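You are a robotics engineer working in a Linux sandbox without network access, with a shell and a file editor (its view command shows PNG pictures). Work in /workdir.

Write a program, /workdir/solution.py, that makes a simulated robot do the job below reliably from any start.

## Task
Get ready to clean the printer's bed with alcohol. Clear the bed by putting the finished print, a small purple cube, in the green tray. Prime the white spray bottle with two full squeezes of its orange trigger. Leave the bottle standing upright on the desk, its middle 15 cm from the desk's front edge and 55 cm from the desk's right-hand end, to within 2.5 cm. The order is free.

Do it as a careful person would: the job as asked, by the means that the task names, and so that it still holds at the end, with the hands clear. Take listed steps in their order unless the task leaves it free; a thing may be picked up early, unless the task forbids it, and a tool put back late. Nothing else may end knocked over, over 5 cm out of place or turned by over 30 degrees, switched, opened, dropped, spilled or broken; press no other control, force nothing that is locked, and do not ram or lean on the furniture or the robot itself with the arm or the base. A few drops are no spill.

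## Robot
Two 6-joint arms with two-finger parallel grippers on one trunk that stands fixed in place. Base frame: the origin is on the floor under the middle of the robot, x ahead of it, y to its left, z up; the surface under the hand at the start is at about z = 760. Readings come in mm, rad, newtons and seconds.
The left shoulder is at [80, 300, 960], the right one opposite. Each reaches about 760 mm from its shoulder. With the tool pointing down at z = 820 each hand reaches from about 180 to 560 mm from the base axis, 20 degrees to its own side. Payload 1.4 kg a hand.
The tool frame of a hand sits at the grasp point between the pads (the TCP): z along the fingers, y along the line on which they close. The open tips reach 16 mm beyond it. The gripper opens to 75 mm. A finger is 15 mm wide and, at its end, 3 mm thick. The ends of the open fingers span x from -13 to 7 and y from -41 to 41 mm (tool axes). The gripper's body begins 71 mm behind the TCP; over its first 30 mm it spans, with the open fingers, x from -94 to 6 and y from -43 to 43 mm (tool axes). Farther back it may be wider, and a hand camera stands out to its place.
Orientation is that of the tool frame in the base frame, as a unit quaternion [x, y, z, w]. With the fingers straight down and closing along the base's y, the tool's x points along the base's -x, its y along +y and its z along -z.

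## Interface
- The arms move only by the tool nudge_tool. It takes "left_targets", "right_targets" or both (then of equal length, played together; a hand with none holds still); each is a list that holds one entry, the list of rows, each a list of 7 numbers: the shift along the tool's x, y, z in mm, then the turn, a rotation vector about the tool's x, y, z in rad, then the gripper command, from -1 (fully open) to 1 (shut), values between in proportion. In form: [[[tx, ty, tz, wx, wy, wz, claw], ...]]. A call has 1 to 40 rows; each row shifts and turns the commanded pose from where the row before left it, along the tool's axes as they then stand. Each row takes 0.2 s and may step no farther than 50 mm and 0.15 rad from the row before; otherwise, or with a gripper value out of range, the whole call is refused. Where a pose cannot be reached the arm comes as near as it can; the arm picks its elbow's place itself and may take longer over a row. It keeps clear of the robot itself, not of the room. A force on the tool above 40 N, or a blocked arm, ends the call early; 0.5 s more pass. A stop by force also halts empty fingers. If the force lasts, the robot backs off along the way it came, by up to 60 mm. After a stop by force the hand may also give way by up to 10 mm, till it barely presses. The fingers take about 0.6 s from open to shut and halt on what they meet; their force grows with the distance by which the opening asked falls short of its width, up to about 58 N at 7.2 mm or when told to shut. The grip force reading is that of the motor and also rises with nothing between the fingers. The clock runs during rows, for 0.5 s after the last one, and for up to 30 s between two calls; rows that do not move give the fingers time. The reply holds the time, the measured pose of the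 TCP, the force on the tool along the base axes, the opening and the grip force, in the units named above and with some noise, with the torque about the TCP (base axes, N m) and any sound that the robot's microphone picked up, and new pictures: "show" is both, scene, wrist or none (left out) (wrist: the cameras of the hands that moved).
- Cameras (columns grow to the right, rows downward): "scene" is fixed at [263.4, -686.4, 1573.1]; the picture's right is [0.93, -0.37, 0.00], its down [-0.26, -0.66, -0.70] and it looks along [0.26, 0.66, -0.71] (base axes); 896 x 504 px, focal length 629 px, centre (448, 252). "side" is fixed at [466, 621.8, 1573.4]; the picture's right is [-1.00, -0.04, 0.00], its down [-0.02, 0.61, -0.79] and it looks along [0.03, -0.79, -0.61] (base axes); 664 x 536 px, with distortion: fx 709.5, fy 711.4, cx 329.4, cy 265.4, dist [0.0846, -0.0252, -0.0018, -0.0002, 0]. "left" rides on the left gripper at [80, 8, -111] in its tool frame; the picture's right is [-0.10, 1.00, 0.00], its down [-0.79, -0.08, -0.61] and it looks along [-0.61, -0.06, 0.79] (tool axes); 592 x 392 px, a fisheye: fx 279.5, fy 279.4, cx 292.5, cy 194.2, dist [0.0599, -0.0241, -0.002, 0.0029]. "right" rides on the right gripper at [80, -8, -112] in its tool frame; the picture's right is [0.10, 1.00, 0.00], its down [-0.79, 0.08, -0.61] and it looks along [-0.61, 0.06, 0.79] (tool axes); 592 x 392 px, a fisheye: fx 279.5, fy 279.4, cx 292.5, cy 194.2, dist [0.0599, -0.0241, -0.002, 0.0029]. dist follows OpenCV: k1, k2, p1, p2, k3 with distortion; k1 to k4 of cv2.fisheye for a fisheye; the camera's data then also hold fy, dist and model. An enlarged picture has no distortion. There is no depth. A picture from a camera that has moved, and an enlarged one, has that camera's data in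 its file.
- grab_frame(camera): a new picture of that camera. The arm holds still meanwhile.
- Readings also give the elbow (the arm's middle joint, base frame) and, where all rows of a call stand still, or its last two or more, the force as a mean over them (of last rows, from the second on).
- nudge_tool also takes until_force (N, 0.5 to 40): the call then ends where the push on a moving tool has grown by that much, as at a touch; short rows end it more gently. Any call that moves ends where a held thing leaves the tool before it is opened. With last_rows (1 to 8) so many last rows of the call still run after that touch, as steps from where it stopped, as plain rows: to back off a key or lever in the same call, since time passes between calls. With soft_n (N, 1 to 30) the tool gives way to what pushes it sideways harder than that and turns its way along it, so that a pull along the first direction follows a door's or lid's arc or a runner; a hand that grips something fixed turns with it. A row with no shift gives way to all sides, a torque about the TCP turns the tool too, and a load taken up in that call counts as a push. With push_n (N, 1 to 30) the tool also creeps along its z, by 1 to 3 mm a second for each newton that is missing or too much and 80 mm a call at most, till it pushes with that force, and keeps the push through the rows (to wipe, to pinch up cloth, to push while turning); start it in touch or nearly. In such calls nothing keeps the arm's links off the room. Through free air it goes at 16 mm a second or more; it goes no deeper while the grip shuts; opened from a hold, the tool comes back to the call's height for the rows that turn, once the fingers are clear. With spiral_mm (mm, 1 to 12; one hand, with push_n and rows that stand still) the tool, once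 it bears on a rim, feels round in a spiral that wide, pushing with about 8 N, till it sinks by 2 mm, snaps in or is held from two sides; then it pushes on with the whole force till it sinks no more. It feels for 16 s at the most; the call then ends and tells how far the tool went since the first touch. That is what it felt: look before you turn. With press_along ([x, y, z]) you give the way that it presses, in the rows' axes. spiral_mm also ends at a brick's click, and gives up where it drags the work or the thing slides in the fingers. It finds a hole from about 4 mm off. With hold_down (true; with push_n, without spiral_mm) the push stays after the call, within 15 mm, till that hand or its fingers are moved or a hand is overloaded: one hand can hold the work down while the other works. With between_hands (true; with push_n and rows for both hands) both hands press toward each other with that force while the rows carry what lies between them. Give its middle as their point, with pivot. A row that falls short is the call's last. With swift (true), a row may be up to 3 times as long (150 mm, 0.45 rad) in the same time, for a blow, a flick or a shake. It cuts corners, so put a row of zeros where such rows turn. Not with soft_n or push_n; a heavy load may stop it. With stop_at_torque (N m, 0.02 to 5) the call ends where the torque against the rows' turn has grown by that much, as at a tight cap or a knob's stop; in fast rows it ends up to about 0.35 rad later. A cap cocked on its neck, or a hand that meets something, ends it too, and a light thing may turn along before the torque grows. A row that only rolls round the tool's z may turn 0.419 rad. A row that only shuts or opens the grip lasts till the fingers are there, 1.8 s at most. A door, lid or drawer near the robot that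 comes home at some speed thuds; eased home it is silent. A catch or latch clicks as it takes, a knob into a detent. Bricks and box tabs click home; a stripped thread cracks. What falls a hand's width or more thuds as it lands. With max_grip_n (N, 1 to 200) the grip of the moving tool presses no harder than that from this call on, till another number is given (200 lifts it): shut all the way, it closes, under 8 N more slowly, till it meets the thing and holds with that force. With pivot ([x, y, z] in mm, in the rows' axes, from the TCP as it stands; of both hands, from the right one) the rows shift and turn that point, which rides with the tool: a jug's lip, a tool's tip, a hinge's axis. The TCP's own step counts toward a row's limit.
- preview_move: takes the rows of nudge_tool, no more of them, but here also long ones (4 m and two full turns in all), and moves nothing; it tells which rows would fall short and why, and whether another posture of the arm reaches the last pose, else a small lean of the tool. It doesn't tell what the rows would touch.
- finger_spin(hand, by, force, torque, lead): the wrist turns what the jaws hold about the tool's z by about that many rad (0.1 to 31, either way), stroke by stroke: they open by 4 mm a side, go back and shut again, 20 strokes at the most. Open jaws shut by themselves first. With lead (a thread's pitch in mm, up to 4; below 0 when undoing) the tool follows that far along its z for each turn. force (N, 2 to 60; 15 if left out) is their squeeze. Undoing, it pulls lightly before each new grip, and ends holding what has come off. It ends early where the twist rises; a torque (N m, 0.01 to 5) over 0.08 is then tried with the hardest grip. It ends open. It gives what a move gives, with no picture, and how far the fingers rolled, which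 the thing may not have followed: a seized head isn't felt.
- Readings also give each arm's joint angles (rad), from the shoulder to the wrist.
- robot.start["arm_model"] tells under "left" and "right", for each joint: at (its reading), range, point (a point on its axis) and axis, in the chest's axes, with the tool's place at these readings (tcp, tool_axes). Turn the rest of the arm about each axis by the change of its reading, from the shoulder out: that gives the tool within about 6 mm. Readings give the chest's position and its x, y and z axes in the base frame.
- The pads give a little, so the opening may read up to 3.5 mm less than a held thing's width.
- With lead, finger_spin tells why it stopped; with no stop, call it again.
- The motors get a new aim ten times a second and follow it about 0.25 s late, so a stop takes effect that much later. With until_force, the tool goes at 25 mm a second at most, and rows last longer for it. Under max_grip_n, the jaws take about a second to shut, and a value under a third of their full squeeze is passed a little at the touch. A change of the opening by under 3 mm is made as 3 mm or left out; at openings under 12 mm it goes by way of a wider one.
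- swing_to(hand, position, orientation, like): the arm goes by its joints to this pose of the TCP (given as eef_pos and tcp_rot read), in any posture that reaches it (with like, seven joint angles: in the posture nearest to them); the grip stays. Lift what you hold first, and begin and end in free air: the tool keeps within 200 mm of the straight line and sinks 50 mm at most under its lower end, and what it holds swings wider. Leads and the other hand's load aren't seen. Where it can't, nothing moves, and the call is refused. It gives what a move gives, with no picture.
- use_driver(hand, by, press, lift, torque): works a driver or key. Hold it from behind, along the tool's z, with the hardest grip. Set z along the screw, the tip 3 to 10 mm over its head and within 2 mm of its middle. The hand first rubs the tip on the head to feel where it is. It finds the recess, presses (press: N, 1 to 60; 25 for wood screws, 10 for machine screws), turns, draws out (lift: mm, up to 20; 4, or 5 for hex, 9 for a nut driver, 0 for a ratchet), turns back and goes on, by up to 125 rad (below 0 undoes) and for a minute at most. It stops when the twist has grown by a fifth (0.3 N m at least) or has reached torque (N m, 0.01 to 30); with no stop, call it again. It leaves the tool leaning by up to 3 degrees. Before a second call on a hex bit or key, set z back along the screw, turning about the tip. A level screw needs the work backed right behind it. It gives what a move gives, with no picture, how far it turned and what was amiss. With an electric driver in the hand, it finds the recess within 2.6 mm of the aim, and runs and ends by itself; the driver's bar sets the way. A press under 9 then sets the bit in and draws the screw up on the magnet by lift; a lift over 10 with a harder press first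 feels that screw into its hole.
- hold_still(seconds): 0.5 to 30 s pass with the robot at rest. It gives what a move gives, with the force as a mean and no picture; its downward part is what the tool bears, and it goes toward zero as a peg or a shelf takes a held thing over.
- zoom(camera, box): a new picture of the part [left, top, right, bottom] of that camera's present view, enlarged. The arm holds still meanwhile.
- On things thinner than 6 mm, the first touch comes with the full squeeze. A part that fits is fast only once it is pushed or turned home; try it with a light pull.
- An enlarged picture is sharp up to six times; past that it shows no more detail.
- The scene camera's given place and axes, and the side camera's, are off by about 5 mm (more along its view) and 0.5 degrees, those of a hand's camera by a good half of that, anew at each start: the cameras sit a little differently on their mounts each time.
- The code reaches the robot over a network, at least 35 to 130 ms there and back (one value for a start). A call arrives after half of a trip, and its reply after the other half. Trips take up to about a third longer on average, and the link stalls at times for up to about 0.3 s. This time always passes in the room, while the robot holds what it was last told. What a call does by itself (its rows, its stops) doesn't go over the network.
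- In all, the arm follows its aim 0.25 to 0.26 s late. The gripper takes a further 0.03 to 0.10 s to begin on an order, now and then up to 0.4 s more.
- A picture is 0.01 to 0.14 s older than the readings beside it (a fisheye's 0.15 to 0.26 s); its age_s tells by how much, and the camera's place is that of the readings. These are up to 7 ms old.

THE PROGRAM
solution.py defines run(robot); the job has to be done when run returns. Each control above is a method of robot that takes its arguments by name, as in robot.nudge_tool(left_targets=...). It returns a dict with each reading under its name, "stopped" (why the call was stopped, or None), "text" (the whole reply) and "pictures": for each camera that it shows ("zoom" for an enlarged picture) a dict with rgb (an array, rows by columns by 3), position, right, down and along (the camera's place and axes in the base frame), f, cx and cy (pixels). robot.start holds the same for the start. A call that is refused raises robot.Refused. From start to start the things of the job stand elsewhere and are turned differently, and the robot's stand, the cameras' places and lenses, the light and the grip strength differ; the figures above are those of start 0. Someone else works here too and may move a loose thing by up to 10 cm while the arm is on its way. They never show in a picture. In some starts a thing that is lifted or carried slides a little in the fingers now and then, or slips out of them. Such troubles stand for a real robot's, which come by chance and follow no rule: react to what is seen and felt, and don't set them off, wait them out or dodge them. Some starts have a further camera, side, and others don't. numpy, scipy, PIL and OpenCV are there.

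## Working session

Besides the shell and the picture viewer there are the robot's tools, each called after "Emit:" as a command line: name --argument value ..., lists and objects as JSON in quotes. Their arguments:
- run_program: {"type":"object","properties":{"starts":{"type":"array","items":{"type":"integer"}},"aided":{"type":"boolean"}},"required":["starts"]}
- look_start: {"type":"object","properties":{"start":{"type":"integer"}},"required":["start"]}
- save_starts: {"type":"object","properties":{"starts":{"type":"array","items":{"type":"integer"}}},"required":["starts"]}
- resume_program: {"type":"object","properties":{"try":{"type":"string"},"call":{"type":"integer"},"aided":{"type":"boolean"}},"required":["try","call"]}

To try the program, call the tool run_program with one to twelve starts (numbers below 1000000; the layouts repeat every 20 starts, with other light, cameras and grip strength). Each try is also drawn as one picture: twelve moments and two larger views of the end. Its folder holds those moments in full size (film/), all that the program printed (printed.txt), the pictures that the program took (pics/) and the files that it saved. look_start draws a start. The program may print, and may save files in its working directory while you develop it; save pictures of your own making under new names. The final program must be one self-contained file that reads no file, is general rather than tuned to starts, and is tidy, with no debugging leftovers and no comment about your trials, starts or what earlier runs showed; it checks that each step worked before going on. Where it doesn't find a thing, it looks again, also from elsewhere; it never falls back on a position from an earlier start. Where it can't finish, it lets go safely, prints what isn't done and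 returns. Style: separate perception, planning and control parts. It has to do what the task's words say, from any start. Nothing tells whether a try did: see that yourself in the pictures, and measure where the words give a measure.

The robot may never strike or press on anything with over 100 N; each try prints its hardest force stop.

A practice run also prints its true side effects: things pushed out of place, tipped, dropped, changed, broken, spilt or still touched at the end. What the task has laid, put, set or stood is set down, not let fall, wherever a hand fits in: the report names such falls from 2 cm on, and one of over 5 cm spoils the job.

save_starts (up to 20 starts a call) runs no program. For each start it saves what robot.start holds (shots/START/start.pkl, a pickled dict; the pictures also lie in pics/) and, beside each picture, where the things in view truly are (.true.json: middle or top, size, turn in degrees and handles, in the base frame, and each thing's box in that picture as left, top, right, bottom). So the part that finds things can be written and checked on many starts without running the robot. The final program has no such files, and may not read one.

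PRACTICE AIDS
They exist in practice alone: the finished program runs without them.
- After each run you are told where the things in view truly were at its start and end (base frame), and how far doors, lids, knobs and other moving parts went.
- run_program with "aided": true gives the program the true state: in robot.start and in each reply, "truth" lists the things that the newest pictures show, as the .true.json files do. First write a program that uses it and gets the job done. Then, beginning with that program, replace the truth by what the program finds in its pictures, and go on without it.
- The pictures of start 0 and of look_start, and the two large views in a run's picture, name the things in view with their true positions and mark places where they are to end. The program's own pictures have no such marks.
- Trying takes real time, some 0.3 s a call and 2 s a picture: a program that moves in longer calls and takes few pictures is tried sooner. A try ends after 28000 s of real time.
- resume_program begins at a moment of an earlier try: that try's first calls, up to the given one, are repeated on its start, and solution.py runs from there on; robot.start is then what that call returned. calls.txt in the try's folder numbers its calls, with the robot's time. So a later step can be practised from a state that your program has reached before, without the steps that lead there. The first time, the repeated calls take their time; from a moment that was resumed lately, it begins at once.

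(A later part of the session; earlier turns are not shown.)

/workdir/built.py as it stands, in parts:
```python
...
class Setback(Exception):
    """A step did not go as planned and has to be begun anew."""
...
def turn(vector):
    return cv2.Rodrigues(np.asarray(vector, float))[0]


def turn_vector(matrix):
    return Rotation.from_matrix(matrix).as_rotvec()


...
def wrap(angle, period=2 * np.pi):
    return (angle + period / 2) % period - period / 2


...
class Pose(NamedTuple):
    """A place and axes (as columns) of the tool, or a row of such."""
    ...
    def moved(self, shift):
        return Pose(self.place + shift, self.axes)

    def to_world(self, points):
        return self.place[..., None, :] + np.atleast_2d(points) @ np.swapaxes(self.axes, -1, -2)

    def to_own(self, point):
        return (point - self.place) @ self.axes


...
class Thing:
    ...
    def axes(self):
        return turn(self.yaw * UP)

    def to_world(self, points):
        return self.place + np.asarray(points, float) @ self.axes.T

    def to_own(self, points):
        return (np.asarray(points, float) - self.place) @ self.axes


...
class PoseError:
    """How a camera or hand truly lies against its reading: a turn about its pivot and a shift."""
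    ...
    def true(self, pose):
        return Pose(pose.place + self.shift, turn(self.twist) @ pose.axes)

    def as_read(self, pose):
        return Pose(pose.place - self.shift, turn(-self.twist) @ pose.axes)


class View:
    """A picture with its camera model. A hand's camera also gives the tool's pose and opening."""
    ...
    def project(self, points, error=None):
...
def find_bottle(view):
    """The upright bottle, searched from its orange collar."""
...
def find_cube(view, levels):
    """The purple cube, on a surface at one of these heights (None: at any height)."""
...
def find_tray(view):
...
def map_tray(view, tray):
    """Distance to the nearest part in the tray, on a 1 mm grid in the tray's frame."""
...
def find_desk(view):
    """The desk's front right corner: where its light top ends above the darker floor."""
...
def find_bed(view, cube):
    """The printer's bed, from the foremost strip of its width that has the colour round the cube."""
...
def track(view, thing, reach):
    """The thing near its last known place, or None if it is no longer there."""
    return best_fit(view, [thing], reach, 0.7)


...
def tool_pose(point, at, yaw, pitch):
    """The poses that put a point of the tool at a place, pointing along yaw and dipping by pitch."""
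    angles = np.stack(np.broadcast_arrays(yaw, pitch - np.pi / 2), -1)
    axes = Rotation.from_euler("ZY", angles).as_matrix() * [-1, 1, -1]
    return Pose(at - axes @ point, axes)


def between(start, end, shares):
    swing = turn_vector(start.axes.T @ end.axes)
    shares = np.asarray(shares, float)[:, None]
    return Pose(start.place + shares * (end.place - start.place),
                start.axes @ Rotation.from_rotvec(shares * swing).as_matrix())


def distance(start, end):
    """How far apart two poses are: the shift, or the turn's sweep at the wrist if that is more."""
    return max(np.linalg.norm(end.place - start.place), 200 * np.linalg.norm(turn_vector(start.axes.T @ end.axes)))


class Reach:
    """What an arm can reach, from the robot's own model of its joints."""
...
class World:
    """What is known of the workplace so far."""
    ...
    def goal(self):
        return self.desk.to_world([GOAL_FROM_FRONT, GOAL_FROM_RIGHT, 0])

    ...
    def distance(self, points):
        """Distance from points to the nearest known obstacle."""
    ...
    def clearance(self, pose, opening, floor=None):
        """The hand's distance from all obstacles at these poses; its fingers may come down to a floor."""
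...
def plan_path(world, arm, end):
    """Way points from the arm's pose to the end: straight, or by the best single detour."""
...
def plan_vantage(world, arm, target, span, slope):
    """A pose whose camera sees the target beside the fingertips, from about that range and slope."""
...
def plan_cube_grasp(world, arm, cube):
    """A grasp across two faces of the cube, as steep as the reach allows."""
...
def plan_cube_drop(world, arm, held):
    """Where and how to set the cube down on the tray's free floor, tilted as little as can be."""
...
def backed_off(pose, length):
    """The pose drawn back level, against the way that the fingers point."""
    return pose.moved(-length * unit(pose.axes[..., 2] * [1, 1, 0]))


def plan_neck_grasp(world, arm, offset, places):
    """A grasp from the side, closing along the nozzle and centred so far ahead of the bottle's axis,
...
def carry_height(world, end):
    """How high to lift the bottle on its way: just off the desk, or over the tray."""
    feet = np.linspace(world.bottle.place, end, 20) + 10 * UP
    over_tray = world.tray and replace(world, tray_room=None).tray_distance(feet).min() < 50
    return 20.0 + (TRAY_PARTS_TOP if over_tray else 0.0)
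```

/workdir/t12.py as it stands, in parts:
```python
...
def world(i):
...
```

View /workdir/pics/a.png

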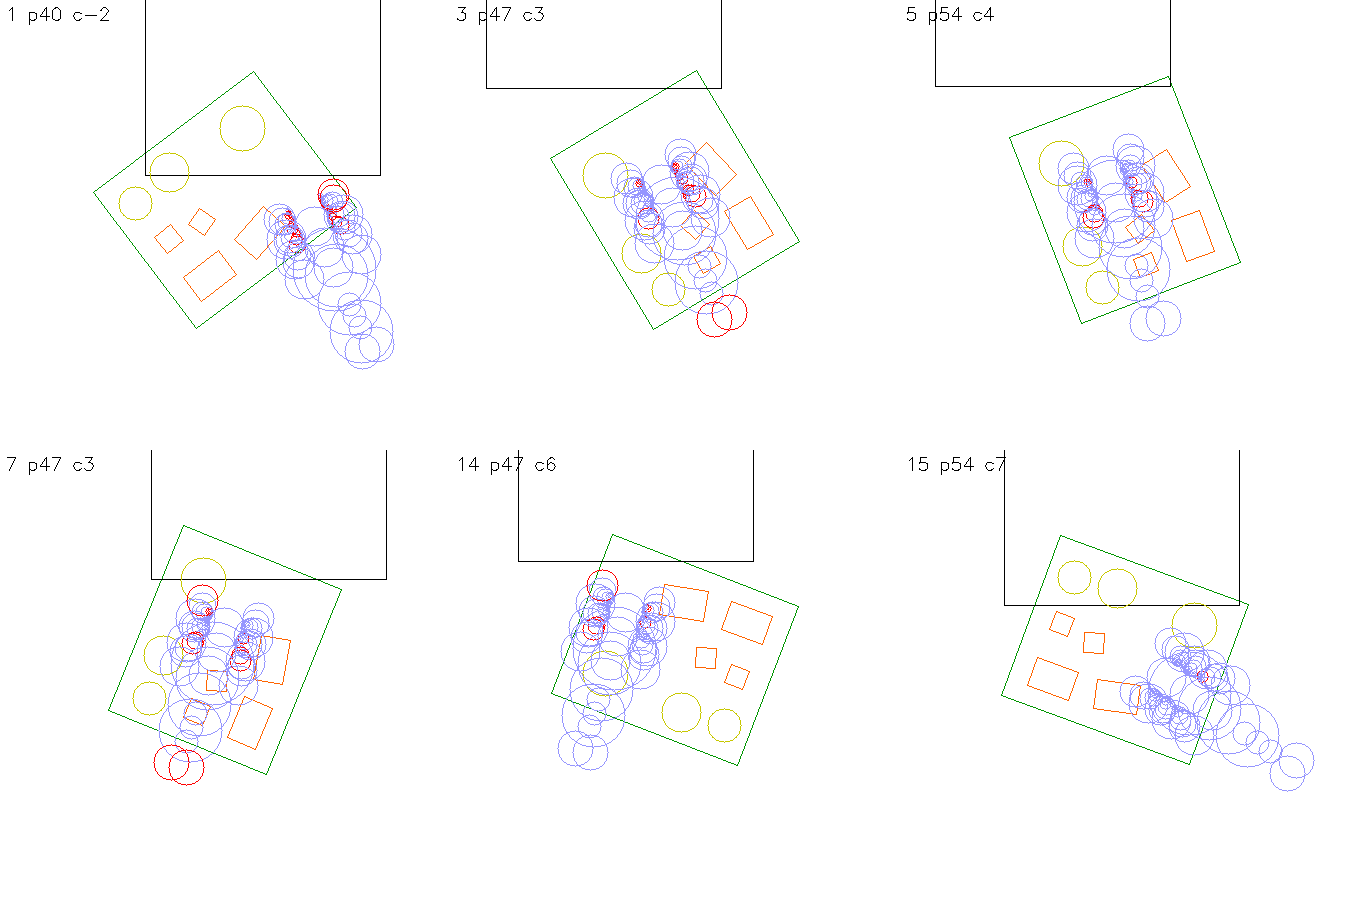

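```bash
cd /workdir; cat > src/d_control.py <<'E'
# =============================================================================
# Control: move one arm, work its gripper and look through its camera
# =============================================================================

class Arm:
    """One arm, with its latest readings and the pose error that its pictures have shown."""

    def __init__(self, robot, side):
        self.robot, self.side = robot, side
        self.reach = Reach(robot.start["arm_model"][side], np.array(robot.start["chest position"]))
        self.error = PoseError()
        self.claw = -1.0
        self._note(robot.start)

    def _note(self, reply):
        turned = Rotation.from_quat(reply[f"{self.side}_tcp_rot"]).as_matrix()
        self.reading = Pose(np.array(reply[f"{self.side}_eef_pos"], float), turned)
        self.opening = reply[f"{self.side}_gripper_width"]

    def _play(self, rows, **options):
        """Run the rows; gives the last reply, which tells if they were stopped."""
        for first in range(0, len(rows), 40):
            batch = [[float(value) for value in row] for row in rows[first:first + 40]]
            reply = self.robot.nudge_tool(**{f"{self.side}_targets": [batch]}, **options)
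            self._note(reply)
            if reply["stopped"]:
                break
        return reply

    def _still(self, count):
        return [[0, 0, 0, 0, 0, 0, self.claw]] * count

    @property
    def pose(self):
        return self.error.true(self.reading)

    def margin(self, poses):
        return self.reach.margin(self.error.as_read(poses))

    def move(self, *points, speed=150.0):
        """Go through the poses in straight lines. The steps start from the reading, so that the
        command keeps its lead over the soft joints."""
        rows, here = [], self.reading
        for point in map(self.error.as_read, points):
            count = 1 + int(distance(here, point) / (0.2 * speed + 1e-9))
            count = max(count, 1 + int(np.linalg.norm(turn_vector(here.axes.T @ point.axes)) / 0.14))
            shift, swing = (point.place - here.place) / count, turn_vector(here.axes.T @ point.axes) / count
            rows += [[*shift @ axes, *swing, self.claw] for axes in between(here, point, np.arange(count) / count).axes]
            here = point
        stopped = self._play(rows)["stopped"]
        if stopped:
            raise Setback(f"the {self.side} arm was stopped: {stopped}")

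    def settle(self, pose, tolerance=1.5, speed=80.0):
        """Go to the pose and take out what the joints' friction leaves over."""
        for _ in range(4):
            if distance(self.pose, pose) < tolerance:
                break
            self.move(pose, speed=speed)

    def touch_down(self, depth, force):
        """Sink straight down, by that much at the most, till the hand or its load bears on something."""
        down = -UP @ self.pose.axes
        self._play(self._still(int(np.ceil(depth / 3.2))), push_n=force, press_along=[float(v) for v in down])

    def set_opening(self, opening, steps=1, shift=np.zeros(3)):
        """Work the fingers in so many steps, while the hand shifts along its own axes."""
        claws = np.linspace(1 - 2 * self.opening / FULL_OPENING, 1 - 2 * opening / FULL_OPENING, steps + 1)[1:].clip(-1, 1)
        self.claw = claws[-1]
        self._play([[*shift / steps, 0, 0, 0, claw] for claw in claws] + self._still(2), max_grip_n=200)

    def grip(self, force):
        """Shut the fingers with that force; gives the width of what they hold."""
        self.claw = 1.0
        self._play(self._still(4), max_grip_n=force)
        return self.opening

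    def look(self):
        reply = self._play(self._still(1), show="wrist")
        return View(reply["pictures"][self.side], self.reading, self.opening, self.error)

    def zoom(self, view, points):
        """An enlarged picture of the part of the last view that holds these points."""
        pixels = view.project(points)
        box = np.clip([pixels.min(0) - 12, pixels.max(0) + 12], 0, view.size).astype(int)
        reply = self.robot.zoom(camera=self.side, box=box.ravel().tolist())
        return View(reply["pictures"]["zoom"], self.reading, self.opening, view.error)


E
cat > src/e_job.py <<'E'
# =============================================================================
# The job
# =============================================================================

CUBE_LEVELS = (BED_Z, DESK_Z + 2)
ATTEMPTS = 6


class Job:
    def __init__(self, robot):
        self.robot, self.world = robot, World()
        self.left, self.right = Arm(robot, "left"), Arm(robot, "right")
        self.fixed_cameras = [name for name in ("scene", "side") if name in robot.start["pictures"]]
        self.squeezes = 0

    # ---- getting about and looking ----

    def travel(self, arm, pose, speed=150.0):
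        arm.move(*plan_path(self.world, arm, pose), speed=speed)

    def see(self, arm, finder):
        """Look through the hand's camera; a find also tells how the hand truly lies."""
        view = arm.look()
        thing = finder(view)
        if thing:
            arm.error = view.error
        return thing

    def fixed_views(self):
        for name in self.fixed_cameras:
            yield View(self.robot.grab_frame(camera=name)["pictures"][name])

    def search(self, arm, finder, name):
        """Find a thing roughly: from here, from the fixed cameras, then from all over the desk."""
        def views():
            yield arm.look()
            yield from self.fixed_views()
            side = np.sign(arm.reach.base[1])
            for x, y in (560, 150), (680, 50), (450, 100), (600, 350), (450, 300):
                self.travel(arm, plan_vantage(self.world, arm, np.array([x, side * y, DESK_Z + 60]), 450, 45 * DEG))
                yield arm.look()

        for view in views():
            thing = finder(view)
            if thing:
                return thing
        raise Setback(f"the {name} was not found")

    def rest_pose(self, arm):
        """High over the desk's front edge: the right hand sees the corner, the tray and the goal."""
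        if arm is self.left:
            return tool_pose(np.zeros(3), np.array([330.0, 270.0, 1060.0]), 0.0, 50 * DEG)
        corner = self.world.desk.place if self.world.desk else np.array([330.0, -510.0, DESK_Z])
        return tool_pose(CAMERA_IN_TOOL, corner + [-30, 280, 340], 0.0, 88 * DEG)

    def raise_hands(self):
        for arm in self.left, self.right:
            arm.move(arm.pose.moved(100 * UP), self.rest_pose(arm))

    def overview(self, bottle=False):
        """Measure the desk's corner and the tray, and the bottle if asked, in one picture."""
        arm = self.right
        self.travel(arm, self.rest_pose(arm))
        view = arm.look()
        found = {"tray": find_tray(view), "bottle": find_bottle(view) if bottle else None, "desk": find_desk(view)}
        found = {name: thing for name, thing in found.items() if thing}
        found = dict(zip(found, fit(view, list(found.values()), 12.0)))
        if found["desk"].match < 0.5:
            raise Setback("the desk's corner was not found")
        arm.error = view.error
        self.world = replace(self.world, **found)
        return view, found

    def close_in(self, arm, thing, grasp, stages, finder):
        """Step toward a grasp, with a new look at each stage. Gives the thing as last seen."""
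        for index, stage in enumerate(stages):
            for _ in range(4):
                arm.settle(stage(grasp.pose(thing)), 2.0)
                seen = self.see(arm, lambda view: track(view, thing, 6.0) or finder(view))
                if not seen or np.linalg.norm(seen.place - thing.place) > 20:
                    arm.move(stages[0](grasp.pose(thing)), speed=80.0)
                    raise Setback("a thing is no longer where it was")
                thing = seen
                if distance(arm.pose, stage(grasp.pose(thing))) < (3.0 if index == len(stages) - 1 else 6.0):
                    break
        return thing

    # ---- the cube ----

    def inspect_tray(self):
        arm = self.right
        tray = self.world.tray or self.search(arm, find_tray, "tray")
        self.travel(arm, plan_vantage(self.world, arm, tray.place, 400, 65 * DEG))
        view = arm.look()
        tray = find_tray(view)
        if not tray:
            self.world.tray = None
            raise Setback("the tray is no longer where it was")
        view = arm.zoom(view, tray.to_world(TRAY.parts[0].corners))
        self.world.tray = tray = track(view, tray, 6.0) or tray
        self.world.tray_room = map_tray(view, tray)
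        arm.error = view.error

    def inspect_cube(self, rough):
        arm = self.right
        self.travel(arm, plan_vantage(self.world, arm, rough.place, 260, 35 * DEG))
        view = arm.look()
        cube = find_cube(view, CUBE_LEVELS)
        if not cube:
            raise Setback("the cube is no longer where it was")
        if cube.level == BED_Z:
            cube, self.world.bed = fit(view, [cube, find_bed(view, cube)], 12.0)
        arm.error = view.error
        return cube

    def pick_cube(self, cube):
        arm = self.right
        grasp = plan_cube_grasp(self.world, arm, cube)
        stages = [lambda pose, height=height: pose.moved(height * UP) for height in (CUBE_HOVER, 25.0, 0.0)]
        self.travel(arm, stages[0](grasp.pose(cube)))
        cube = self.close_in(arm, cube, grasp, stages, lambda view: find_cube(view, [cube.level]))
        width = arm.grip(25)
        arm.move(stages[0](arm.pose), speed=80.0)
        if not 14 < min(width, arm.opening) < 30:
            raise Setback("the cube was missed")
        return grasp

    def put_cube(self, held):
        arm = self.right
        drop = plan_cube_drop(self.world, arm, held)
        for _ in range(4):
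            tray = self.world.tray
            self.travel(arm, drop.pose(tray).moved(CUBE_HOVER * UP), speed=120.0)
            self.world.tray = self.see(arm, lambda view: track(view, tray, 20.0) or find_tray(view)) or tray
            if distance(drop.pose(tray), drop.pose(self.world.tray)) < 20:
                break
            drop = plan_cube_drop(self.world, arm, held)
        arm.settle(drop.pose(self.world.tray).moved(CUBE_HOVER * UP), 3.0)
        arm.settle(drop.pose(self.world.tray).moved(10 * UP), 3.0)
        arm.touch_down(20, 2)
        arm.set_opening(RELEASE_OPENING)
        arm.move(arm.pose.moved(CUBE_HOVER * UP), speed=80.0)

    def clear_bed(self):
        arm = self.right
        arm.set_opening(FULL_OPENING)
        rough = self.search(arm, lambda view: find_cube(view, CUBE_LEVELS), "cube")
        if self.world.tray_room is None:
            self.inspect_tray()
        self.put_cube(self.pick_cube(self.inspect_cube(rough)))

    # ---- the bottle ----

    def reach_neck(self, offset, opening, places=()):
        """Bring the left hand's open fingers round the bottle's neck."""
        arm = self.left
        rough = self.world.bottle or self.search(arm, find_bottle, "bottle")
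        self.world.bottle = rough
        arm.set_opening(opening)
        self.travel(arm, plan_vantage(self.world, arm, rough.place + 130 * UP, 330, 25 * DEG))
        self.world.bottle = bottle = self.see(arm, find_bottle)
        if not bottle:
            raise Setback("the bottle is no longer where it was")
        grasp = plan_neck_grasp(self.world, arm, offset, [bottle.place, *places])
        backs = [back for back in BOTTLE_STAND_OFFS if back <= BOTTLE_STAND_OFFS[1] or arm.margin(backed_off(grasp.pose(bottle), back)) > 5]
        stages = [lambda pose, back=back: backed_off(pose, back) for back in backs]
        self.travel(arm, stages[0](grasp.pose(bottle)))
        self.world.bottle = self.close_in(arm, bottle, grasp, stages, find_bottle)

    def leave_neck(self):
        arm = self.left
        arm.move(backed_off(arm.pose, BOTTLE_STAND_OFFS[1] + 10), speed=60.0)
        self.travel(arm, self.rest_pose(arm))

    def carry_bottle(self, shift=None):
        arm = self.left
        self.reach_neck(0.0, 48.0, [self.world.goal])
        bottle = self.world.bottle
        if shift is None:
            shift = self.world.goal - bottle.to_world(BOTTLE_MIDDLE)
        shift = shift * [1, 1, 0]
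        arm.grip(40)
        start, lift = arm.pose, carry_height(self.world, bottle.place + shift) * UP
        arm.settle(start.moved(lift), 4.0, speed=50.0)
        arm.settle(start.moved(lift + shift), 3.0, speed=70.0)
        arm.touch_down(lift[2] + 20, 3)
        arm.set_opening(48.0, steps=3)
        self.world.bottle = replace(bottle, place=bottle.place + shift)
        self.see(arm, find_bottle)
        self.leave_neck()

    def prime_bottle(self):
        arm = self.left
        self.reach_neck((TRIGGER_FRONT - COLLAR_RADIUS) / 2, FULL_OPENING)
        back = -5.5 * self.world.bottle.axes[:, 0] @ arm.pose.axes
        for _ in range(SQUEEZES):
            arm.set_opening(63.0)
            arm.set_opening(46.0, steps=4, shift=back)
            arm.grip(200)
            arm.look()
            arm.set_opening(63.0, steps=4, shift=-back)
            arm.set_opening(FULL_OPENING)
            arm.look()
        self.leave_neck()

    def attempt(self, step):
        for _ in range(ATTEMPTS):
            try:
                return step()
            except Setback as setback:
                print(setback)


def run(robot):
    job = Job(robot)
    job.raise_hands()
    job.attempt(job.overview)
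    job.attempt(job.overview)
    for view in job.fixed_views():
        job.world.bottle = job.world.bottle or find_bottle(view)
    job.attempt(job.clear_bed)
    job.attempt(job.overview)
    job.attempt(job.carry_bottle)
    job.overview(True)
    job.attempt(job.prime_bottle)
    job.overview(True)
E
cat > wrap.py <<'E'

# ---------------- DEV WRAPPER ----------------
import pickle, traceback, functools, time as _time
_run = run
_LOG = open('dbg.txt', 'w', buffering=1); _K = {}; _REC = []; _N = [0]
def _p(*a): print(*a, file=_LOG)
def _r(v, n=0): return '(' + ' '.join('%.*f' % (n, x) for x in np.ravel(v)) + ')'
def _truth(r):
    for t in r.get('truth') or []:
        n = t['name']
        if n == 'test cube':
            if 'cube' not in _K and t['centre'][2] < 850: _K.setdefault('others', []).append(t['centre']); continue
            if 'cube' in _K:
                cs = [u for u in r['truth'] if u['name'] == n]
                if t['centre'][2] < 850 and any(np.abs(np.array(o) - t['centre']).max() < 4 for o in _K.get('others', [])): continue
            n = 'cube'
        n = {'finished parts tray': 'tray', 'alcohol spray': 'bottle', 'oak desk': 'desk', 'alcohol spray trigger': 'trig'}.get(n, n)
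        if n in ('cube', 'tray', 'bottle') and n in _K and (np.abs(np.array(_K[n]['centre']) - t['centre']).max() > 0.5 or t['tilt'] != _K[n]['tilt']): _p('      T', n, t['centre'], t['yaw'], 'tilt', t['tilt'])
        if n == 'trig' and n in _K and t['now'] != _K[n]['now']: _p('      T trig', t['now'])
        _K[n] = t
def _tt(what):
    t = _K.get(what if what != 'bed' else 'desk')
    if not t: return None
    c = np.array(t['centre']); a = t['yaw'] * DEG
    return {'cube': (c - [0, 0, 10], a), 'tray': (c - [0, 0, 15], a), 'desk': (c + [-416, -905, 380.], 0), 'bed': (c + [-35, -594, 528.], 0),
            'bottle': (c + [9.5 * np.cos(a), 9.5 * np.sin(a), -112], a - np.pi)}[what]
def _ts(t):
    if t is None: return 'None'
    what = {id(CUBE): 'cube', id(TRAY): 'tray', id(DESK): 'desk', id(BED): 'bed'}.get(id(t.shape), 'bottle'); T = _tt(what)
    s = f'{what}{_r(t.place)} y{t.yaw / DEG:.0f} m{t.match:.2f}'
    return s + (f' err{_r(t.place - T[0])} y{wrap(t.yaw - T[1], {"cube": np.pi / 2, "tray": np.pi}.get(what, 2 * np.pi)) / DEG:.0f}' if T else '')
class _Rob:
    def __init__(s, robot): s._r = robot; s.start = robot.start; s.Refused = robot.Refused; _truth(robot.start)
    def __getattr__(s, name):
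        def call(**k):
            r = getattr(s._r, name)(**k); _N[0] += 1
            if name == 'nudge_tool':
                h = 'left' if 'left_targets' in k else 'right'; rows = np.array(k[h + '_targets'][0]); R = Rotation.from_quat(r[h + '_tcp_rot']).as_matrix()
                opt = {a: b for a, b in k.items() if 'targets' not in a and a != 'press_along'}
                if not k.get('show') or r['stopped']: _p(f"  {_N[0]} {r['t']} {h[0]} n{len(rows)} d{_r(R @ rows[:, :3].sum(0))} -> {_r(r[h + '_eef_pos'], 1)} y{np.degrees(np.arctan2(R[0, 1] * -1, R[1, 1])):.0f} p{np.degrees(np.arcsin(-R[2, 2])):.0f} F{_r(r[h + '_wrist_force'])} w{r[h + '_gripper_width']} g{r[h + '_gripper_force']}", opt or '', r['stopped'] or '', *[l for l in r['text'].split('\n') if 'sound' in l or 'short' in l or 'heard' in l])
            _truth(r); _REC.append({**r, 'call': _N[0], 'name': name, 'known': dict(_K)})
            return r
        return call
def _spy(name, fmt):
    f = globals()[name]
    def g(*a, **k):
        t0 = _time.process_time(); r = f(*a, **k); _p('   ', f'[{_N[0]}]', name, fmt(a, r), '%.1fs' % (_time.process_time() - t0)); return r
    globals()[name] = g
_es = lambda v: f'E{_r(v.error.twist / DEG, 1)}{v.error.shift[2]:.0f}'
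for _n in 'find_cube', 'find_tray', 'find_bottle', 'track', 'find_desk', 'find_bed': _spy(_n, lambda a, r: _ts(r) + ' ' + _es(a[0]))
for _n in 'plan_cube_grasp', 'plan_cube_drop', 'plan_neck_grasp': _spy(_n, lambda a, r: f'{_r(r.in_thing)} y{wrap(r.yaw) / DEG:.0f} p{r.pitch / DEG:.0f}')
_spy('plan_path', lambda a, r: ' '.join(_r(p.place) for p in r) + ' c%.0f m%.0f' % (min(a[0].clearance(between(x, y, np.linspace(0, 1, 20)), a[1].opening).min() for x, y in zip([a[1].pose] + r, r)), min(a[1].margin(between(x, y, np.linspace(0, 1, 20))).min() for x, y in zip([a[1].pose] + r, r))))
_fit = fit
def fit(view, things, reach):
    r = _fit(view, things, reach)
    if len(things) > 1:
        _p('   ', f'[{_N[0]}] fit', ' | '.join(map(_ts, r)), _es(view))
        d = [t for t in r if t.shape is DESK]; b = [t for t in r if t.shape is BOTTLE]
        if d and b: _p('      GOAL miss seen', _r(d[0].to_own(b[0].to_world(BOTTLE_MIDDLE))[:2] - [150, 550], 1), 'true', _r((_tt('bottle')[0] + 4.5 * turn(_tt('bottle')[1] * UP)[:, 0] - _tt('desk')[0])[:2] - [150, 550], 1) if 'bottle' in _K else '')
    return r
for _n, _f in list(vars(Job).items()):
    if callable(_f) and _n not in ('__init__', 'travel', 'see', 'fixed_views', 'rest_pose', 'attempt'):
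        def _w(f=_f, n=_n):
            def g(*a, **k):
                if not n.startswith('_'): _p('==', n)
                try: return f(*a, **k)
                except Setback as e: _p('!! SETBACK', n, e); raise
            return g
        setattr(Job, _n, _w())
def run(robot):
    try: _run(_Rob(robot))
    except Exception: _p(traceback.format_exc()); raise
    finally:
        for r in _REC:
            for p in (r.get('pictures') or {}).values(): p['rgb'] = cv2.imencode('.png', p['rgb'])[1]
        pickle.dump(_REC, open('rec.pkl', 'wb'))
E
cat > mk.sh <<'E'
#!/bin/bash
# mk.sh [final]
cd /workdir; if [ "$1" = final ]; then cat src/[a-e]*.py > solution.py; else cat src/[a-e]*.py wrap.py > solution.py; fi; python -m py_compile solution.py && wc -l solution.py
E
chmod +x mk.sh; ./mk.sh
```

```text
1265 solution.py
```

Emit:
run_program --starts '[0]' --aided true

```text
start 0: the program ran to its end; ended at 241 s after 184 calls; force stops 0; side effects: none; picture: runs/008_start0/film.png
truly, at the start (base frame, mm): test cube middle [661.0, -180.0, 918.0], turned 6.0 degrees; finished parts tray middle [531.0, -306.0, 775.0], turned -169.0 degrees; alcohol spray trigger middle [682.0, 42.0, 940.0], turned to -0.0 degrees (shut 0.0, open 20.0); alcohol spray middle [682.0, 73.0, 872.0], turned 90.0 degrees; oak desk middle [796.0, 395.0, 380.0], turned -90.0 degrees; printed gear middle [484.0, -363.0, 767.0], turned -129.0 degrees; printed bracket middle [514.0, -261.0, 782.0], turned -157.0 degrees; test cube middle [562.0, -296.0, 774.0], turned -152.0 degrees; printed gear middle [569.0, -356.0, 767.0], turned -149.0 degrees; printed bracket middle [579.0, -245.0, 782.0], turned -169.0 degrees; test cube middle [598.0, -296.0, 774.0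], turned -169.0 degrees; printed gear middle [612.0, -344.0, 767.0], turned -169.0 degrees; front right levelling wheel middle [680.0, -285.0, 875.0], turned to -0.0 degrees (shut -1080.0, open 1080.0); printed bracket middle [695.0, 290.0, 778.0], turned -66.0 degrees; front left levelling wheel middle [680.0, -113.0, 875.0], turned to -0.0 degrees (shut -1080.0, open 1080.0); test cube middle [710.0, 408.0, 770.0], turned -39.0 degrees
truly, at the end (base frame, mm): test cube middle [475.0, -298.0, 774.0], turned 14.0 degrees; finished parts tray middle [531.0, -306.0, 775.0], turned -169.0 degrees; alcohol spray trigger middle [684.0, 37.0, 940.0], turned to -0.0 degrees (shut 0.0, open 20.0); alcohol spray middle [683.0, 68.0, 872.0], turned 91.0 degrees; oak desk middle [796.0, 395.0, 380.0], turned -90.0 degrees; printed bracket middle [514.0, -261.0, 782.0], turned -157.0 degrees; test cube middle [561.0, -296.0, 774.0], turned -152.0 degrees; printed gear middle [483.0, -363.0, 767.0], turned -129.0 degrees; printed bracket middle [578.0, -245.0, 782.0], turned -169.0 degrees; test cube middle [598.0, -296.0, 774.0], turned -169.0 degrees; printed gear middle [568.0, -356.0, 767.0], turned -149.0 degrees; front left levelling wheel middle [680.0, -113.0, 875.0], turned to 0.0 degrees (shut -1080.0, open 1080.0); printed gear middle [612.0, -344.0, 767.0], turned -169.0 degrees; build sheet middle [762.0, -199.0, 907.0], turned -90.0 degrees; print bed middle [765.0, -199.0, 896.0], slid to 110.0 (shut -50.0, open 110.0); printer start button middle [779.0, -50.0, 869.0], slid to -0.0 (shut 0.0, open 2.0)
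truly, parts that move: alcohol spray trigger turns from 0 (shut) to 20 (open) degrees: -0 at the start, -0 to 20 on the way, -0 at the end; front right levelling wheel turns from -1080 (shut) to 1080 (open) degrees: -0 at the start, -0 to -0 on the way, 0 at the end; front left levelling wheel turns from -1080 (shut) to 1080 (open) degrees: -0 at the start, -0 to -0 on the way, 0 at the end; print bed slides from -50 (shut) to 110 (open) mm: 110 at the start, 110 to 110 on the way, 110 at the end; printer start button slides from 0 (shut) to 2 (open) mm: -0 at the start, -0 to -0 on the way, -0 at the end; menu knob turns from 0 (shut) to 280 (open) degrees: 0 at the start, 0 to 0 on the way, 0 at the end; rear left levelling wheel turns from -1080 (shut) to 1080 (open) degrees: -0 at the start, -0 to -0 on the way, 0 at the end; left hot end fan turns from 0 (shut) to 360 (open) degrees: 0 at the start, 0 to 0 on the way, 0 at the end
a thing is no longer where it was
a thing is no longer where it was
a thing is no longer where it was
a thing is no longer where it was
a thing is no longer where it was
a thing is no longer where it was
```

```bash
cd /workdir; head -c 15000 runs/008_start0/dbg.txt | cut -c1-220
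```

```text
      T cube [562.0, -296.0, 774.0] -152.0 tilt 0
      T cube [598.0, -296.0, 774.0] -169.0 tilt 0
      T cube [710.0, 408.0, 770.0] -39.0 tilt 0
== raise_hands
  1 2.4 l n9 d(-153 -31 118) -> (330.2 270.6 1061.5) y-0 p50 F(1 0 2) w75.0 g0.0  
      T cube [661.0, -180.0, 918.0] 6.0 tilt 0
      T cube [562.0, -296.0, 774.0] -152.0 tilt 0
      T cube [598.0, -296.0, 774.0] -169.0 tilt 0
  2 4.5 r n7 d(-16 72 108) -> (384.9 -229.5 989.2) y0 p89 F(3 -1 1) w75.0 g0.1  
      T cube [661.0, -180.0, 918.0] 6.0 tilt 0
      T cube [562.0, -296.0, 774.0] -152.0 tilt 0
      T cube [598.0, -296.0, 774.0] -169.0 tilt 0
== overview
    [2] plan_path (384 -230 992) c206 m19 0.0s
  3 5.3 r n1 d(-1 -0 3) -> (383.5 -229.5 992.3) y-0 p88 F(5 0 2) w75.0 g0.0  
      T cube [661.0, -180.0, 918.0] 6.0 tilt 0
      T cube [562.0, -296.0, 774.0] -152.0 tilt 0
      T cube [598.0, -296.0, 774.0] -169.0 tilt 0
      T cube [661.0, -180.0, 918.0] 6.0 tilt 0
      T cube [562.0, -296.0, 774.0] -152.0 tilt 0
      T cube [598.0, -296.0, 774.0] -169.0 tilt 0
    [4] find_tray tray(537 -302 760) y12 m1.00 err(6 4 -0) y1 E(0.1 0.3 0.2)8 0.5s
    [4] find_desk desk(388 -511 760) y2 m0.00 err(8 -1 0) y2 E(0.1 0.3 0.2)8 0.6s
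    [4] fit tray(537 -301 760) y13 m0.99 err(6 5 -0) y2 | desk(387 -512 760) y2 m0.82 err(7 -2 0) y2 E(0.2 0.3 0.5)9
== overview
    [4] plan_path (412 -231 996) (440 -232 992) c168 m7 0.2s
  5 8.5 r n2 d(57 -2 -8) -> (436.9 -230.5 988.2) y-0 p87 F(-10 -2 -4) w75.0 g0.0  
      T cube [661.0, -180.0, 918.0] 6.0 tilt 0
      T cube [562.0, -296.0, 774.0] -152.0 tilt 0
      T cube [598.0, -296.0, 774.0] -169.0 tilt 0
      T cube [661.0, -180.0, 918.0] 6.0 tilt 0
      T cube [562.0, -296.0, 774.0] -152.0 tilt 0
      T cube [598.0, -296.0, 774.0] -169.0 tilt 0
    [6] find_tray tray(537 -306 760) y13 m0.97 err(6 -0 0) y2 E(-0.0 0.2 0.6)8 0.4s
    [6] find_desk desk(391 -518 760) y2 m0.00 err(11 -8 0) y2 E(-0.0 0.2 0.6)8 0.5s
    [6] fit tray(537 -306 760) y13 m0.97 err(6 -0 0) y2 | desk(391 -518 760) y2 m0.96 err(11 -8 -0) y2 E(-0.1 0.2 0.7)8
      T cube [661.0, -180.0, 918.0] 6.0 tilt 0
      T cube [562.0, -296.0, 774.0] -152.0 tilt 0
      T cube [598.0, -296.0, 774.0] -169.0 tilt 0
    [7] find_bottle None E(0.0 0.0 0.0)0 0.7s
      T cube [661.0, -180.0, 918.0] 6.0 tilt 0
      T cube [562.0, -296.0, 774.0] -152.0 tilt 0
      T cube [598.0, -296.0, 774.0] -169.0 tilt 0
    [8] find_bottle bottle(688 86 760) y270 m0.81 err(6 4 -0) y0 E(0.7 -0.7 -0.0)6 0.8s
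== clear_bed
  9 13.4 r n3 d(0 0 0) -> (437.3 -231.0 988.3) y-1 p87 F(-5 0 -3) w75.0 g0.1 {'max_grip_n': 200} 
      T cube [661.0, -180.0, 918.0] 6.0 tilt 0
      T cube [562.0, -296.0, 774.0] -152.0 tilt 0
      T cube [598.0, -296.0, 774.0] -169.0 tilt 0
== search
      T cube [661.0, -180.0, 918.0] 6.0 tilt 0
      T cube [562.0, -296.0, 774.0] -152.0 tilt 0
      T cube [598.0, -296.0, 774.0] -169.0 tilt 0
    [10] find_cube cube(659 -175 908) y15 m0.95 err(61 121 144) y4 E(-1.8 0.6 0.7)7 0.1s
== inspect_tray
    [10] plan_path (434 -305 1010) c173 m9 0.0s
  11 15.5 r n3 d(-5 -74 14) -> (436.6 -305.9 996.7) y-2 p82 F(7 0 2) w75.0 g0.0  
      T cube [661.0, -180.0, 918.0] 6.0 tilt 0
      T cube [562.0, -296.0, 774.0] -152.0 tilt 0
      T cube [598.0, -296.0, 774.0] -169.0 tilt 0
      T cube [661.0, -180.0, 918.0] 6.0 tilt 0
      T cube [562.0, -296.0, 774.0] -152.0 tilt 0
      T cube [598.0, -296.0, 774.0] -169.0 tilt 0
    [12] find_tray tray(535 -304 760) y13 m0.99 err(4 2 0) y2 E(0.3 0.3 0.9)7 0.4s
      T cube [661.0, -180.0, 918.0] 6.0 tilt 0
      T cube [562.0, -296.0, 774.0] -152.0 tilt 0
      T cube [598.0, -296.0, 774.0] -169.0 tilt 0
    [13] track tray(536 -303 760) y13 m0.98 err(5 3 0) y2 E(0.4 -0.3 0.9)3 0.1s
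== inspect_cube
    [13] plan_path (577 -192 1011) c176 m24 0.0s
  14 19.0 r n7 d(116 128 48) -> (573.3 -194.8 1017.0) y11 p55 F(-8 -2 -4) w75.0 g0.0  
      T cube [661.0, -180.0, 918.0] 6.0 tilt 0
      T cube [562.0, -296.0, 774.0] -152.0 tilt 0
      T cube [598.0, -296.0, 774.0] -169.0 tilt 0
      T cube [661.0, -180.0, 918.0] 6.0 tilt 0
      T cube [562.0, -296.0, 774.0] -152.0 tilt 0
      T cube [598.0, -296.0, 774.0] -169.0 tilt 0
    [15] find_cube cube(666 -177 908) y8 m1.00 err(68 119 144) y-3 E(0.2 0.2 0.5)1 0.1s
    [15] find_bed bed(770 -197 908) y0 m0.00 err(9 2 0) y0 E(0.2 0.2 0.5)1 0.1s
    [15] fit cube(657 -180 908) y8 m0.99 err(59 116 144) y-3 | bed(761 -202 908) y0 m0.61 err(0 -3 0) y0 E(0.5 2.3 -0.7)1
== pick_cube
    [15] plan_cube_grasp (0 0 10) y11 p48 0.2s
    [15] plan_path (653 -181 977) c46 m18 0.0s
  16 21.8 r n4 d(84 15 -32) -> (656.1 -179.2 977.1) y12 p45 F(-13 -3 -4) w75.0 g0.0  
      T cube [661.0, -180.0, 918.0] 6.0 tilt 0
      T cube [598.0, -296.0, 774.0] -169.0 tilt 0
      T cube [562.0, -296.0, 774.0] -152.0 tilt 0
== close_in
  17 22.6 r n1 d(-3 -1 -1) -> (654.6 -180.0 962.3) y12 p46 F(13 3 2) w75.0 g0.1  
      T cube [661.0, -180.0, 918.0] 6.0 tilt 0
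      T cube [598.0, -296.0, 774.0] -169.0 tilt 0
      T cube [562.0, -296.0, 774.0] -152.0 tilt 0
  18 23.6 r n1 d(-2 -1 14) -> (653.1 -179.0 976.6) y13 p45 F(15 2 3) w75.0 g0.1  
      T cube [661.0, -180.0, 918.0] 6.0 tilt 0
      T cube [598.0, -296.0, 774.0] -169.0 tilt 0
      T cube [562.0, -296.0, 774.0] -152.0 tilt 0
      T cube [661.0, -180.0, 918.0] 6.0 tilt 0
      T cube [598.0, -296.0, 774.0] -169.0 tilt 0
      T cube [562.0, -296.0, 774.0] -152.0 tilt 0
    [19] track cube(666 -182 908) y6 m0.99 err(104 114 144) y-22 E(0.6 2.3 -0.6)1 0.0s
  20 25.3 r n1 d(8 -3 0) -> (661.6 -181.3 997.1) y12 p43 F(-12 -3 -4) w75.0 g0.0  
      T cube [661.0, -180.0, 918.0] 6.0 tilt 0
      T cube [598.0, -296.0, 774.0] -169.0 tilt 0
      T cube [562.0, -296.0, 774.0] -152.0 tilt 0
  21 26.3 r n2 d(-1 -2 -21) -> (660.5 -184.0 968.4) y12 p46 F(-1 0 -0) w75.0 g0.1  
      T cube [661.0, -180.0, 918.0] 6.0 tilt 0
      T cube [598.0, -296.0, 774.0] -169.0 tilt 0
      T cube [562.0, -296.0, 774.0] -152.0 tilt 0
  22 27.1 r n1 d(1 1 8) -> (661.6 -183.1 972.6) y12 p46 F(-8 -1 -3) w75.0 g0.1  
      T cube [661.0, -180.0, 918.0] 6.0 tilt 0
      T cube [598.0, -296.0, 774.0] -169.0 tilt 0
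      T cube [562.0, -296.0, 774.0] -152.0 tilt 0
  23 27.9 r n1 d(0 -0 4) -> (662.6 -183.4 973.0) y12 p46 F(-1 0 -1) w75.0 g0.1  
      T cube [661.0, -180.0, 918.0] 6.0 tilt 0
      T cube [598.0, -296.0, 774.0] -169.0 tilt 0
      T cube [562.0, -296.0, 774.0] -152.0 tilt 0
      T cube [661.0, -180.0, 918.0] 6.0 tilt 0
      T cube [598.0, -296.0, 774.0] -169.0 tilt 0
      T cube [562.0, -296.0, 774.0] -152.0 tilt 0
    [24] track cube(666 -183 908) y6 m0.97 err(104 113 144) y-22 E(-0.1 1.7 -0.6)0 0.1s
  25 29.8 r n2 d(-1 -1 -21) -> (661.6 -184.1 948.1) y12 p46 F(16 4 3) w75.0 g0.1  
      T cube [661.0, -180.0, 918.0] 6.0 tilt 0
      T cube [598.0, -296.0, 774.0] -169.0 tilt 0
      T cube [562.0, -296.0, 774.0] -152.0 tilt 0
  26 30.6 r n1 d(0 -0 4) -> (661.1 -184.1 948.0) y12 p46 F(10 3 0) w75.0 g0.0  
      T cube [661.0, -180.0, 918.0] 6.0 tilt 0
      T cube [598.0, -296.0, 774.0] -169.0 tilt 0
      T cube [562.0, -296.0, 774.0] -152.0 tilt 0
  27 31.4 r n1 d(1 -0 4) -> (661.6 -184.2 950.8) y12 p46 F(12 3 1) w75.0 g0.0  
      T cube [661.0, -180.0, 918.0] 6.0 tilt 0
      T cube [598.0, -296.0, 774.0] -169.0 tilt 0
      T cube [562.0, -296.0, 774.0] -152.0 tilt 0
      T cube [661.0, -180.0, 918.0] 6.0 tilt 0
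      T cube [598.0, -296.0, 774.0] -169.0 tilt 0
      T cube [562.0, -296.0, 774.0] -152.0 tilt 0
    [28] track cube(666 -182 908) y6 m1.00 err(104 114 144) y-22 E(1.1 0.6 -0.6)-1 0.1s
  29 33.1 r n1 d(0 1 2) -> (664.5 -184.0 974.1) y12 p45 F(-7 -2 -2) w75.0 g0.0  
      T cube [661.0, -180.0, 918.0] 6.0 tilt 0
      T cube [598.0, -296.0, 774.0] -169.0 tilt 0
      T cube [562.0, -296.0, 774.0] -152.0 tilt 0
  30 34.1 r n2 d(-3 0 -21) -> (662.7 -185.3 952.2) y12 p47 F(-13 -4 -3) w75.0 g0.1  
      T cube [661.0, -180.0, 918.0] 6.0 tilt 0
      T cube [598.0, -296.0, 774.0] -169.0 tilt 0
      T cube [562.0, -296.0, 774.0] -152.0 tilt 0
  31 35.0 r n1 d(-1 2 1) -> (661.3 -184.7 950.0) y12 p48 F(-7 -2 -1) w75.0 g0.1  
      T cube [661.0, -180.0, 918.0] 6.0 tilt 0
      T cube [598.0, -296.0, 774.0] -169.0 tilt 0
      T cube [562.0, -296.0, 774.0] -152.0 tilt 0
  32 35.8 r n1 d(1 1 3) -> (661.0 -183.9 950.6) y12 p48 F(-1 -1 1) w75.0 g0.0  
      T cube [661.0, -180.0, 918.0] 6.0 tilt 0
      T cube [598.0, -296.0, 774.0] -169.0 tilt 0
      T cube [562.0, -296.0, 774.0] -152.0 tilt 0
      T cube [661.0, -180.0, 918.0] 6.0 tilt 0
      T cube [598.0, -296.0, 774.0] -169.0 tilt 0
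      T cube [562.0, -296.0, 774.0] -152.0 tilt 0
    [33] track cube(666 -179 908) y7 m0.99 err(104 117 144) y-21 E(0.8 0.6 -0.7)0 0.1s
  34 37.6 r n2 d(1 4 -24) -> (663.7 -180.1 926.9) y12 p47 F(4 1 1) w75.0 g0.2  
      T cube [661.0, -180.0, 918.0] 6.0 tilt 0
      T cube [598.0, -296.0, 774.0] -169.0 tilt 0
      T cube [562.0, -296.0, 774.0] -152.0 tilt 0
      T cube [661.0, -180.0, 918.0] 6.0 tilt 0
      T cube [598.0, -296.0, 774.0] -169.0 tilt 0
      T cube [562.0, -296.0, 774.0] -152.0 tilt 0
    [35] track cube(667 -179 908) y7 m0.92 err(105 117 144) y-21 E(0.9 1.6 -0.7)0 0.1s
  36 42.9 r n4 d(0 0 0) -> (662.6 -178.9 926.7) y12 p47 F(-4 -1 -0) w19.5 g21.2 {'max_grip_n': 25} 
      T cube [660.0, -181.0, 918.0] 12.0 tilt 0
      T cube [598.0, -296.0, 774.0] -169.0 tilt 0
      T cube [562.0, -296.0, 774.0] -152.0 tilt 0
  37 44.3 r n4 d(-0 -0 50) -> (662.4 -178.7 977.7) y12 p47 F(1 -0 1) w19.6 g21.5  
      T cube [659.0, -181.0, 968.0] 11.0 tilt 2
      T cube [598.0, -296.0, 774.0] -169.0 tilt 0
      T cube [562.0, -296.0, 774.0] -152.0 tilt 0
== put_cube
    [37] plan_cube_drop (-60 21 14) y15 p54 1.8s
    [37] plan_path (470 -297 893) (470 -297 833) c17 m4 0.5s
  38 50.0 r n14 d(-200 -131 -118) -> (466.2 -295.7 833.2) y15 p53 F(-3 -0 1) w19.4 g20.7  
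      T cube [462.0, -296.0, 823.0] 14.0 tilt 2
      T cube [562.0, -296.0, 774.0] -152.0 tilt 0
      T cube [598.0, -296.0, 774.0] -169.0 tilt 0
      T cube [463.0, -296.0, 824.0] 14.0 tilt 2
      T cube [562.0, -296.0, 774.0] -152.0 tilt 0
      T cube [598.0, -296.0, 774.0] -169.0 tilt 0
    [39] track tray(538 -306 760) y12 m0.84 err(7 0 -0) y1 E(1.2 0.6 -0.5)3 0.1s
  40 51.7 r n1 d(5 -2 -3) -> (470.6 -296.4 829.9) y15 p54 F(-7 -0 1) w19.4 g20.8  
      T cube [466.0, -297.0, 820.0] 14.0 tilt 2
      T cube [562.0, -296.0, 774.0] -152.0 tilt 0
      T cube [598.0, -296.0, 774.0] -169.0 tilt 0
  41 52.9 r n3 d(1 -2 -39) -> (474.0 -298.0 793.5) y15 p53 F(-0 0 2) w19.4 g21.1  
      T cube [470.0, -297.0, 784.0] 14.0 tilt 2
      T cube [562.0, -296.0, 774.0] -152.0 tilt 0
      T cube [598.0, -296.0, 774.0] -169.0 tilt 0
  42 53.8 r n1 d(-2 0 -3) -> (472.9 -297.8 791.0) y15 p53 F(-1 0 2) w19.4 g21.1  
      T cube [469.0, -297.0, 781.0] 14.0 tilt 2
      T cube [562.0, -296.0, 774.0] -152.0 tilt 0
      T cube [598.0, -296.0, 774.0] -169.0 tilt 0
  43 55.8 r n7 d(0 0 0) -> (478.1 -298.0 783.6) y15 p52 F(-2 1 6) w19.4 g20.9 {'push_n': 2} 
      T cube [475.0, -297.0, 774.0] 14.0 tilt 1
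      T cube [562.0, -296.0, 774.0] -152.0 tilt 0
      T cube [598.0, -296.0, 774.0] -169.0 tilt 0
  44 57.6 r n3 d(0 0 0) -> (478.5 -297.4 784.2) y15 p52 F(1 0 -0) w32.5 g0.1 {'max_grip_n': 200} 
      T cube [475.0, -298.0, 774.0] 14.0 tilt 0
      T cube [562.0, -296.0, 774.0] -152.0 tilt 0
      T cube [598.0, -296.0, 774.0] -169.0 tilt 0
  45 59.0 r n4 d(2 0 50) -> (468.7 -298.6 816.0) y15 p54 F(0 1 -2) w32.5 g0.0  
      T cube [475.0, -298.0, 774.0] 14.0 tilt 0
      T cube [561.0, -296.0, 774.0] -152.0 tilt 0
      T cube [598.0, -296.0, 774.0] -169.0 tilt 0
== overview
    [45] plan_path (445 -238 932) (445 -238 992) c17 m1 0.4s
  46 61.4 r n7 d(22 65 169) -> (444.6 -240.1 996.5) y0 p86 F(-10 -2 -4) w32.5 g0.2  
      T cube [475.0, -298.0, 774.0] 14.0 tilt 0
      T cube [561.0, -296.0, 774.0] -152.0 tilt 0
      T cube [598.0, -296.0, 774.0] -169.0 tilt 0
      T cube [475.0, -298.0, 774.0] 14.0 tilt 0
      T cube [561.0, -296.0, 774.0] -152.0 tilt 0
      T cube [598.0, -296.0, 774.0] -169.0 tilt 0
    [47] find_tray tray(535 -306 760) y12 m1.00 err(4 0 -0) y1 E(0.1 0.2 -0.6)8 0.5s
    [47] find_desk desk(389 -517 760) y2 m0.00 err(9 -7 0) y2 E(0.1 0.2 -0.6)8 0.6s
    [47] fit tray(535 -306 760) y12 m0.99 err(4 0 0) y1 | desk(388 -515 760) y2 m0.97 err(8 -5 -0) y2 E(0.1 0.2 -0.3)8
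== carry_bottle
== reach_neck
  48 64.8 l n3 d(0 0 0) -> (329.7 270.6 1060.0) y-0 p51 F(0 -0 1) w48.0 g0.0 {'max_grip_n': 200} 
      T cube [475.0, -298.0, 774.0] 14.0 tilt 0
      T cube [561.0, -296.0, 774.0] -152.0 tilt 0
      T cube [598.0, -296.0, 774.0] -169.0 tilt 0
    [48] plan_path (532 139 1006) c121 m89 0.0s
  49 67.2 l n9 d(180 -163 -43) -> (532.1 142.9 1009.1) y-18 p45 F(-8 3 -2) w48.0 g0.0  
      T cube [475.0, -298.0, 774.0] 14.0 tilt 0
      T cube [561.0, -296.0, 774.0] -152.0 tilt 0
      T cube [598.0, -296.0, 774.0] -169.0 tilt 0
      T cube [475.0, -298.0, 774.0] 14.0 tilt 0
      T cube [561.0, -296.0, 774.0] -152.0 tilt 0
      T cube [598.0, -296.0, 774.0] -169.0 tilt 0
    [50] find_bottle bottle(682 79 760) y272 m0.82 err(-0 -3 0) y2 E(1.5 1.8 0.2)-7 1.2s
    [50] plan_neck_grasp (0 0 169) y2 p4 0.0s
    [50] plan_path (593 76 912) c48 m76 0.0s
  51 71.1 l n6 d(100 -56 -48) -> (594.3 74.7 917.1) y1 p3 F(-5 4 3) w48.0 g0.1  
      T cube [475.0, -298.0, 774.0] 14.0 tilt 0
      T cube [561.0, -296.0, 774.0] -152.0 tilt 0
      T cube [598.0, -296.0, 774.0] -169.0 tilt 0
== close_in
  52 71.9 l n1 d(-1 1 2) -> (593.8 76.3 918.8) y2 p2 F(-1 0 0) w48.0 g0.0  
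      T cube [475.0, -298.0, 774.0] 14.0 tilt 0
      T cube [561.0, -296.0, 774.0] -152.0 tilt 0
      T cube [598.0, -296.0, 774.0] -169.0 tilt 0
      T cube [475.0, -298.0, 774.0] 14.0 tilt 0
      T cube [561.0, -296.0, 774.0] -152.0 tilt 0
      T cube [598.0, -296.0, 774.0] -169.0 tilt 0
    [53] track bottle(672 76 760) y271 m0.81 err(-10 -6 0) y1 E(3.7 1.1 0.4)-10 0.1s
  54 73.6 l n1 d(-10 -2 4) -> (583.8 72.4 915.2) y2 p3 F(5 -3 -3) w48.0 g0.0  
      T cube [475.0, -298.0, 774.0] 14.0 tilt 0
      T cube [561.0, -296.0, 774.0] -152.0 tilt 0
      T cube [598.0, -296.0, 774.0] -169.0 tilt 0
  55 74.4 l n1 d(-0 1 7) -> (583.7 72.6 927.7) y1 p2 F(4 -1 -2) w48.0 g0.2  
      T cube [475.0, -298.0, 774.0] 14.0 tilt 0
      T cube [561.0, -296.0, 774.0] -152.0 tilt 0
      T cube [598.0, -296.0, 774.0] -169.0 tilt 0
  56 75.3 l n1 d(-0 1 -5) -> (583.9 72.7 926.8) y1 p2 F(1 0 -4) w48.0 g0.1  
      T cube [475.0, -298.0, 774.0] 14.0 tilt 0
      T cube [561.0, -296.0, 774.0] -152.0 tilt 0
      T cube [598.0, -296.0, 774.0] -169.0 tilt 0
  57 76.2 l n1 d(-0 1 -4) -> (583.5 73.8 924.1) y2 p3 F(-1 0 -2) w48.0 g0.1  
      T cube [475.0, -298.0, 774.0] 14.0 tilt 0
      T cube [561.0, -296.0, 774.0] -152.0 tilt 0
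      T cube [598.0, -296.0, 774.0] -169.0 tilt 0
      T cube [475.0, -298.0, 774.0] 14.0 tilt 0
      T cube [561.0, -296.0, 
```

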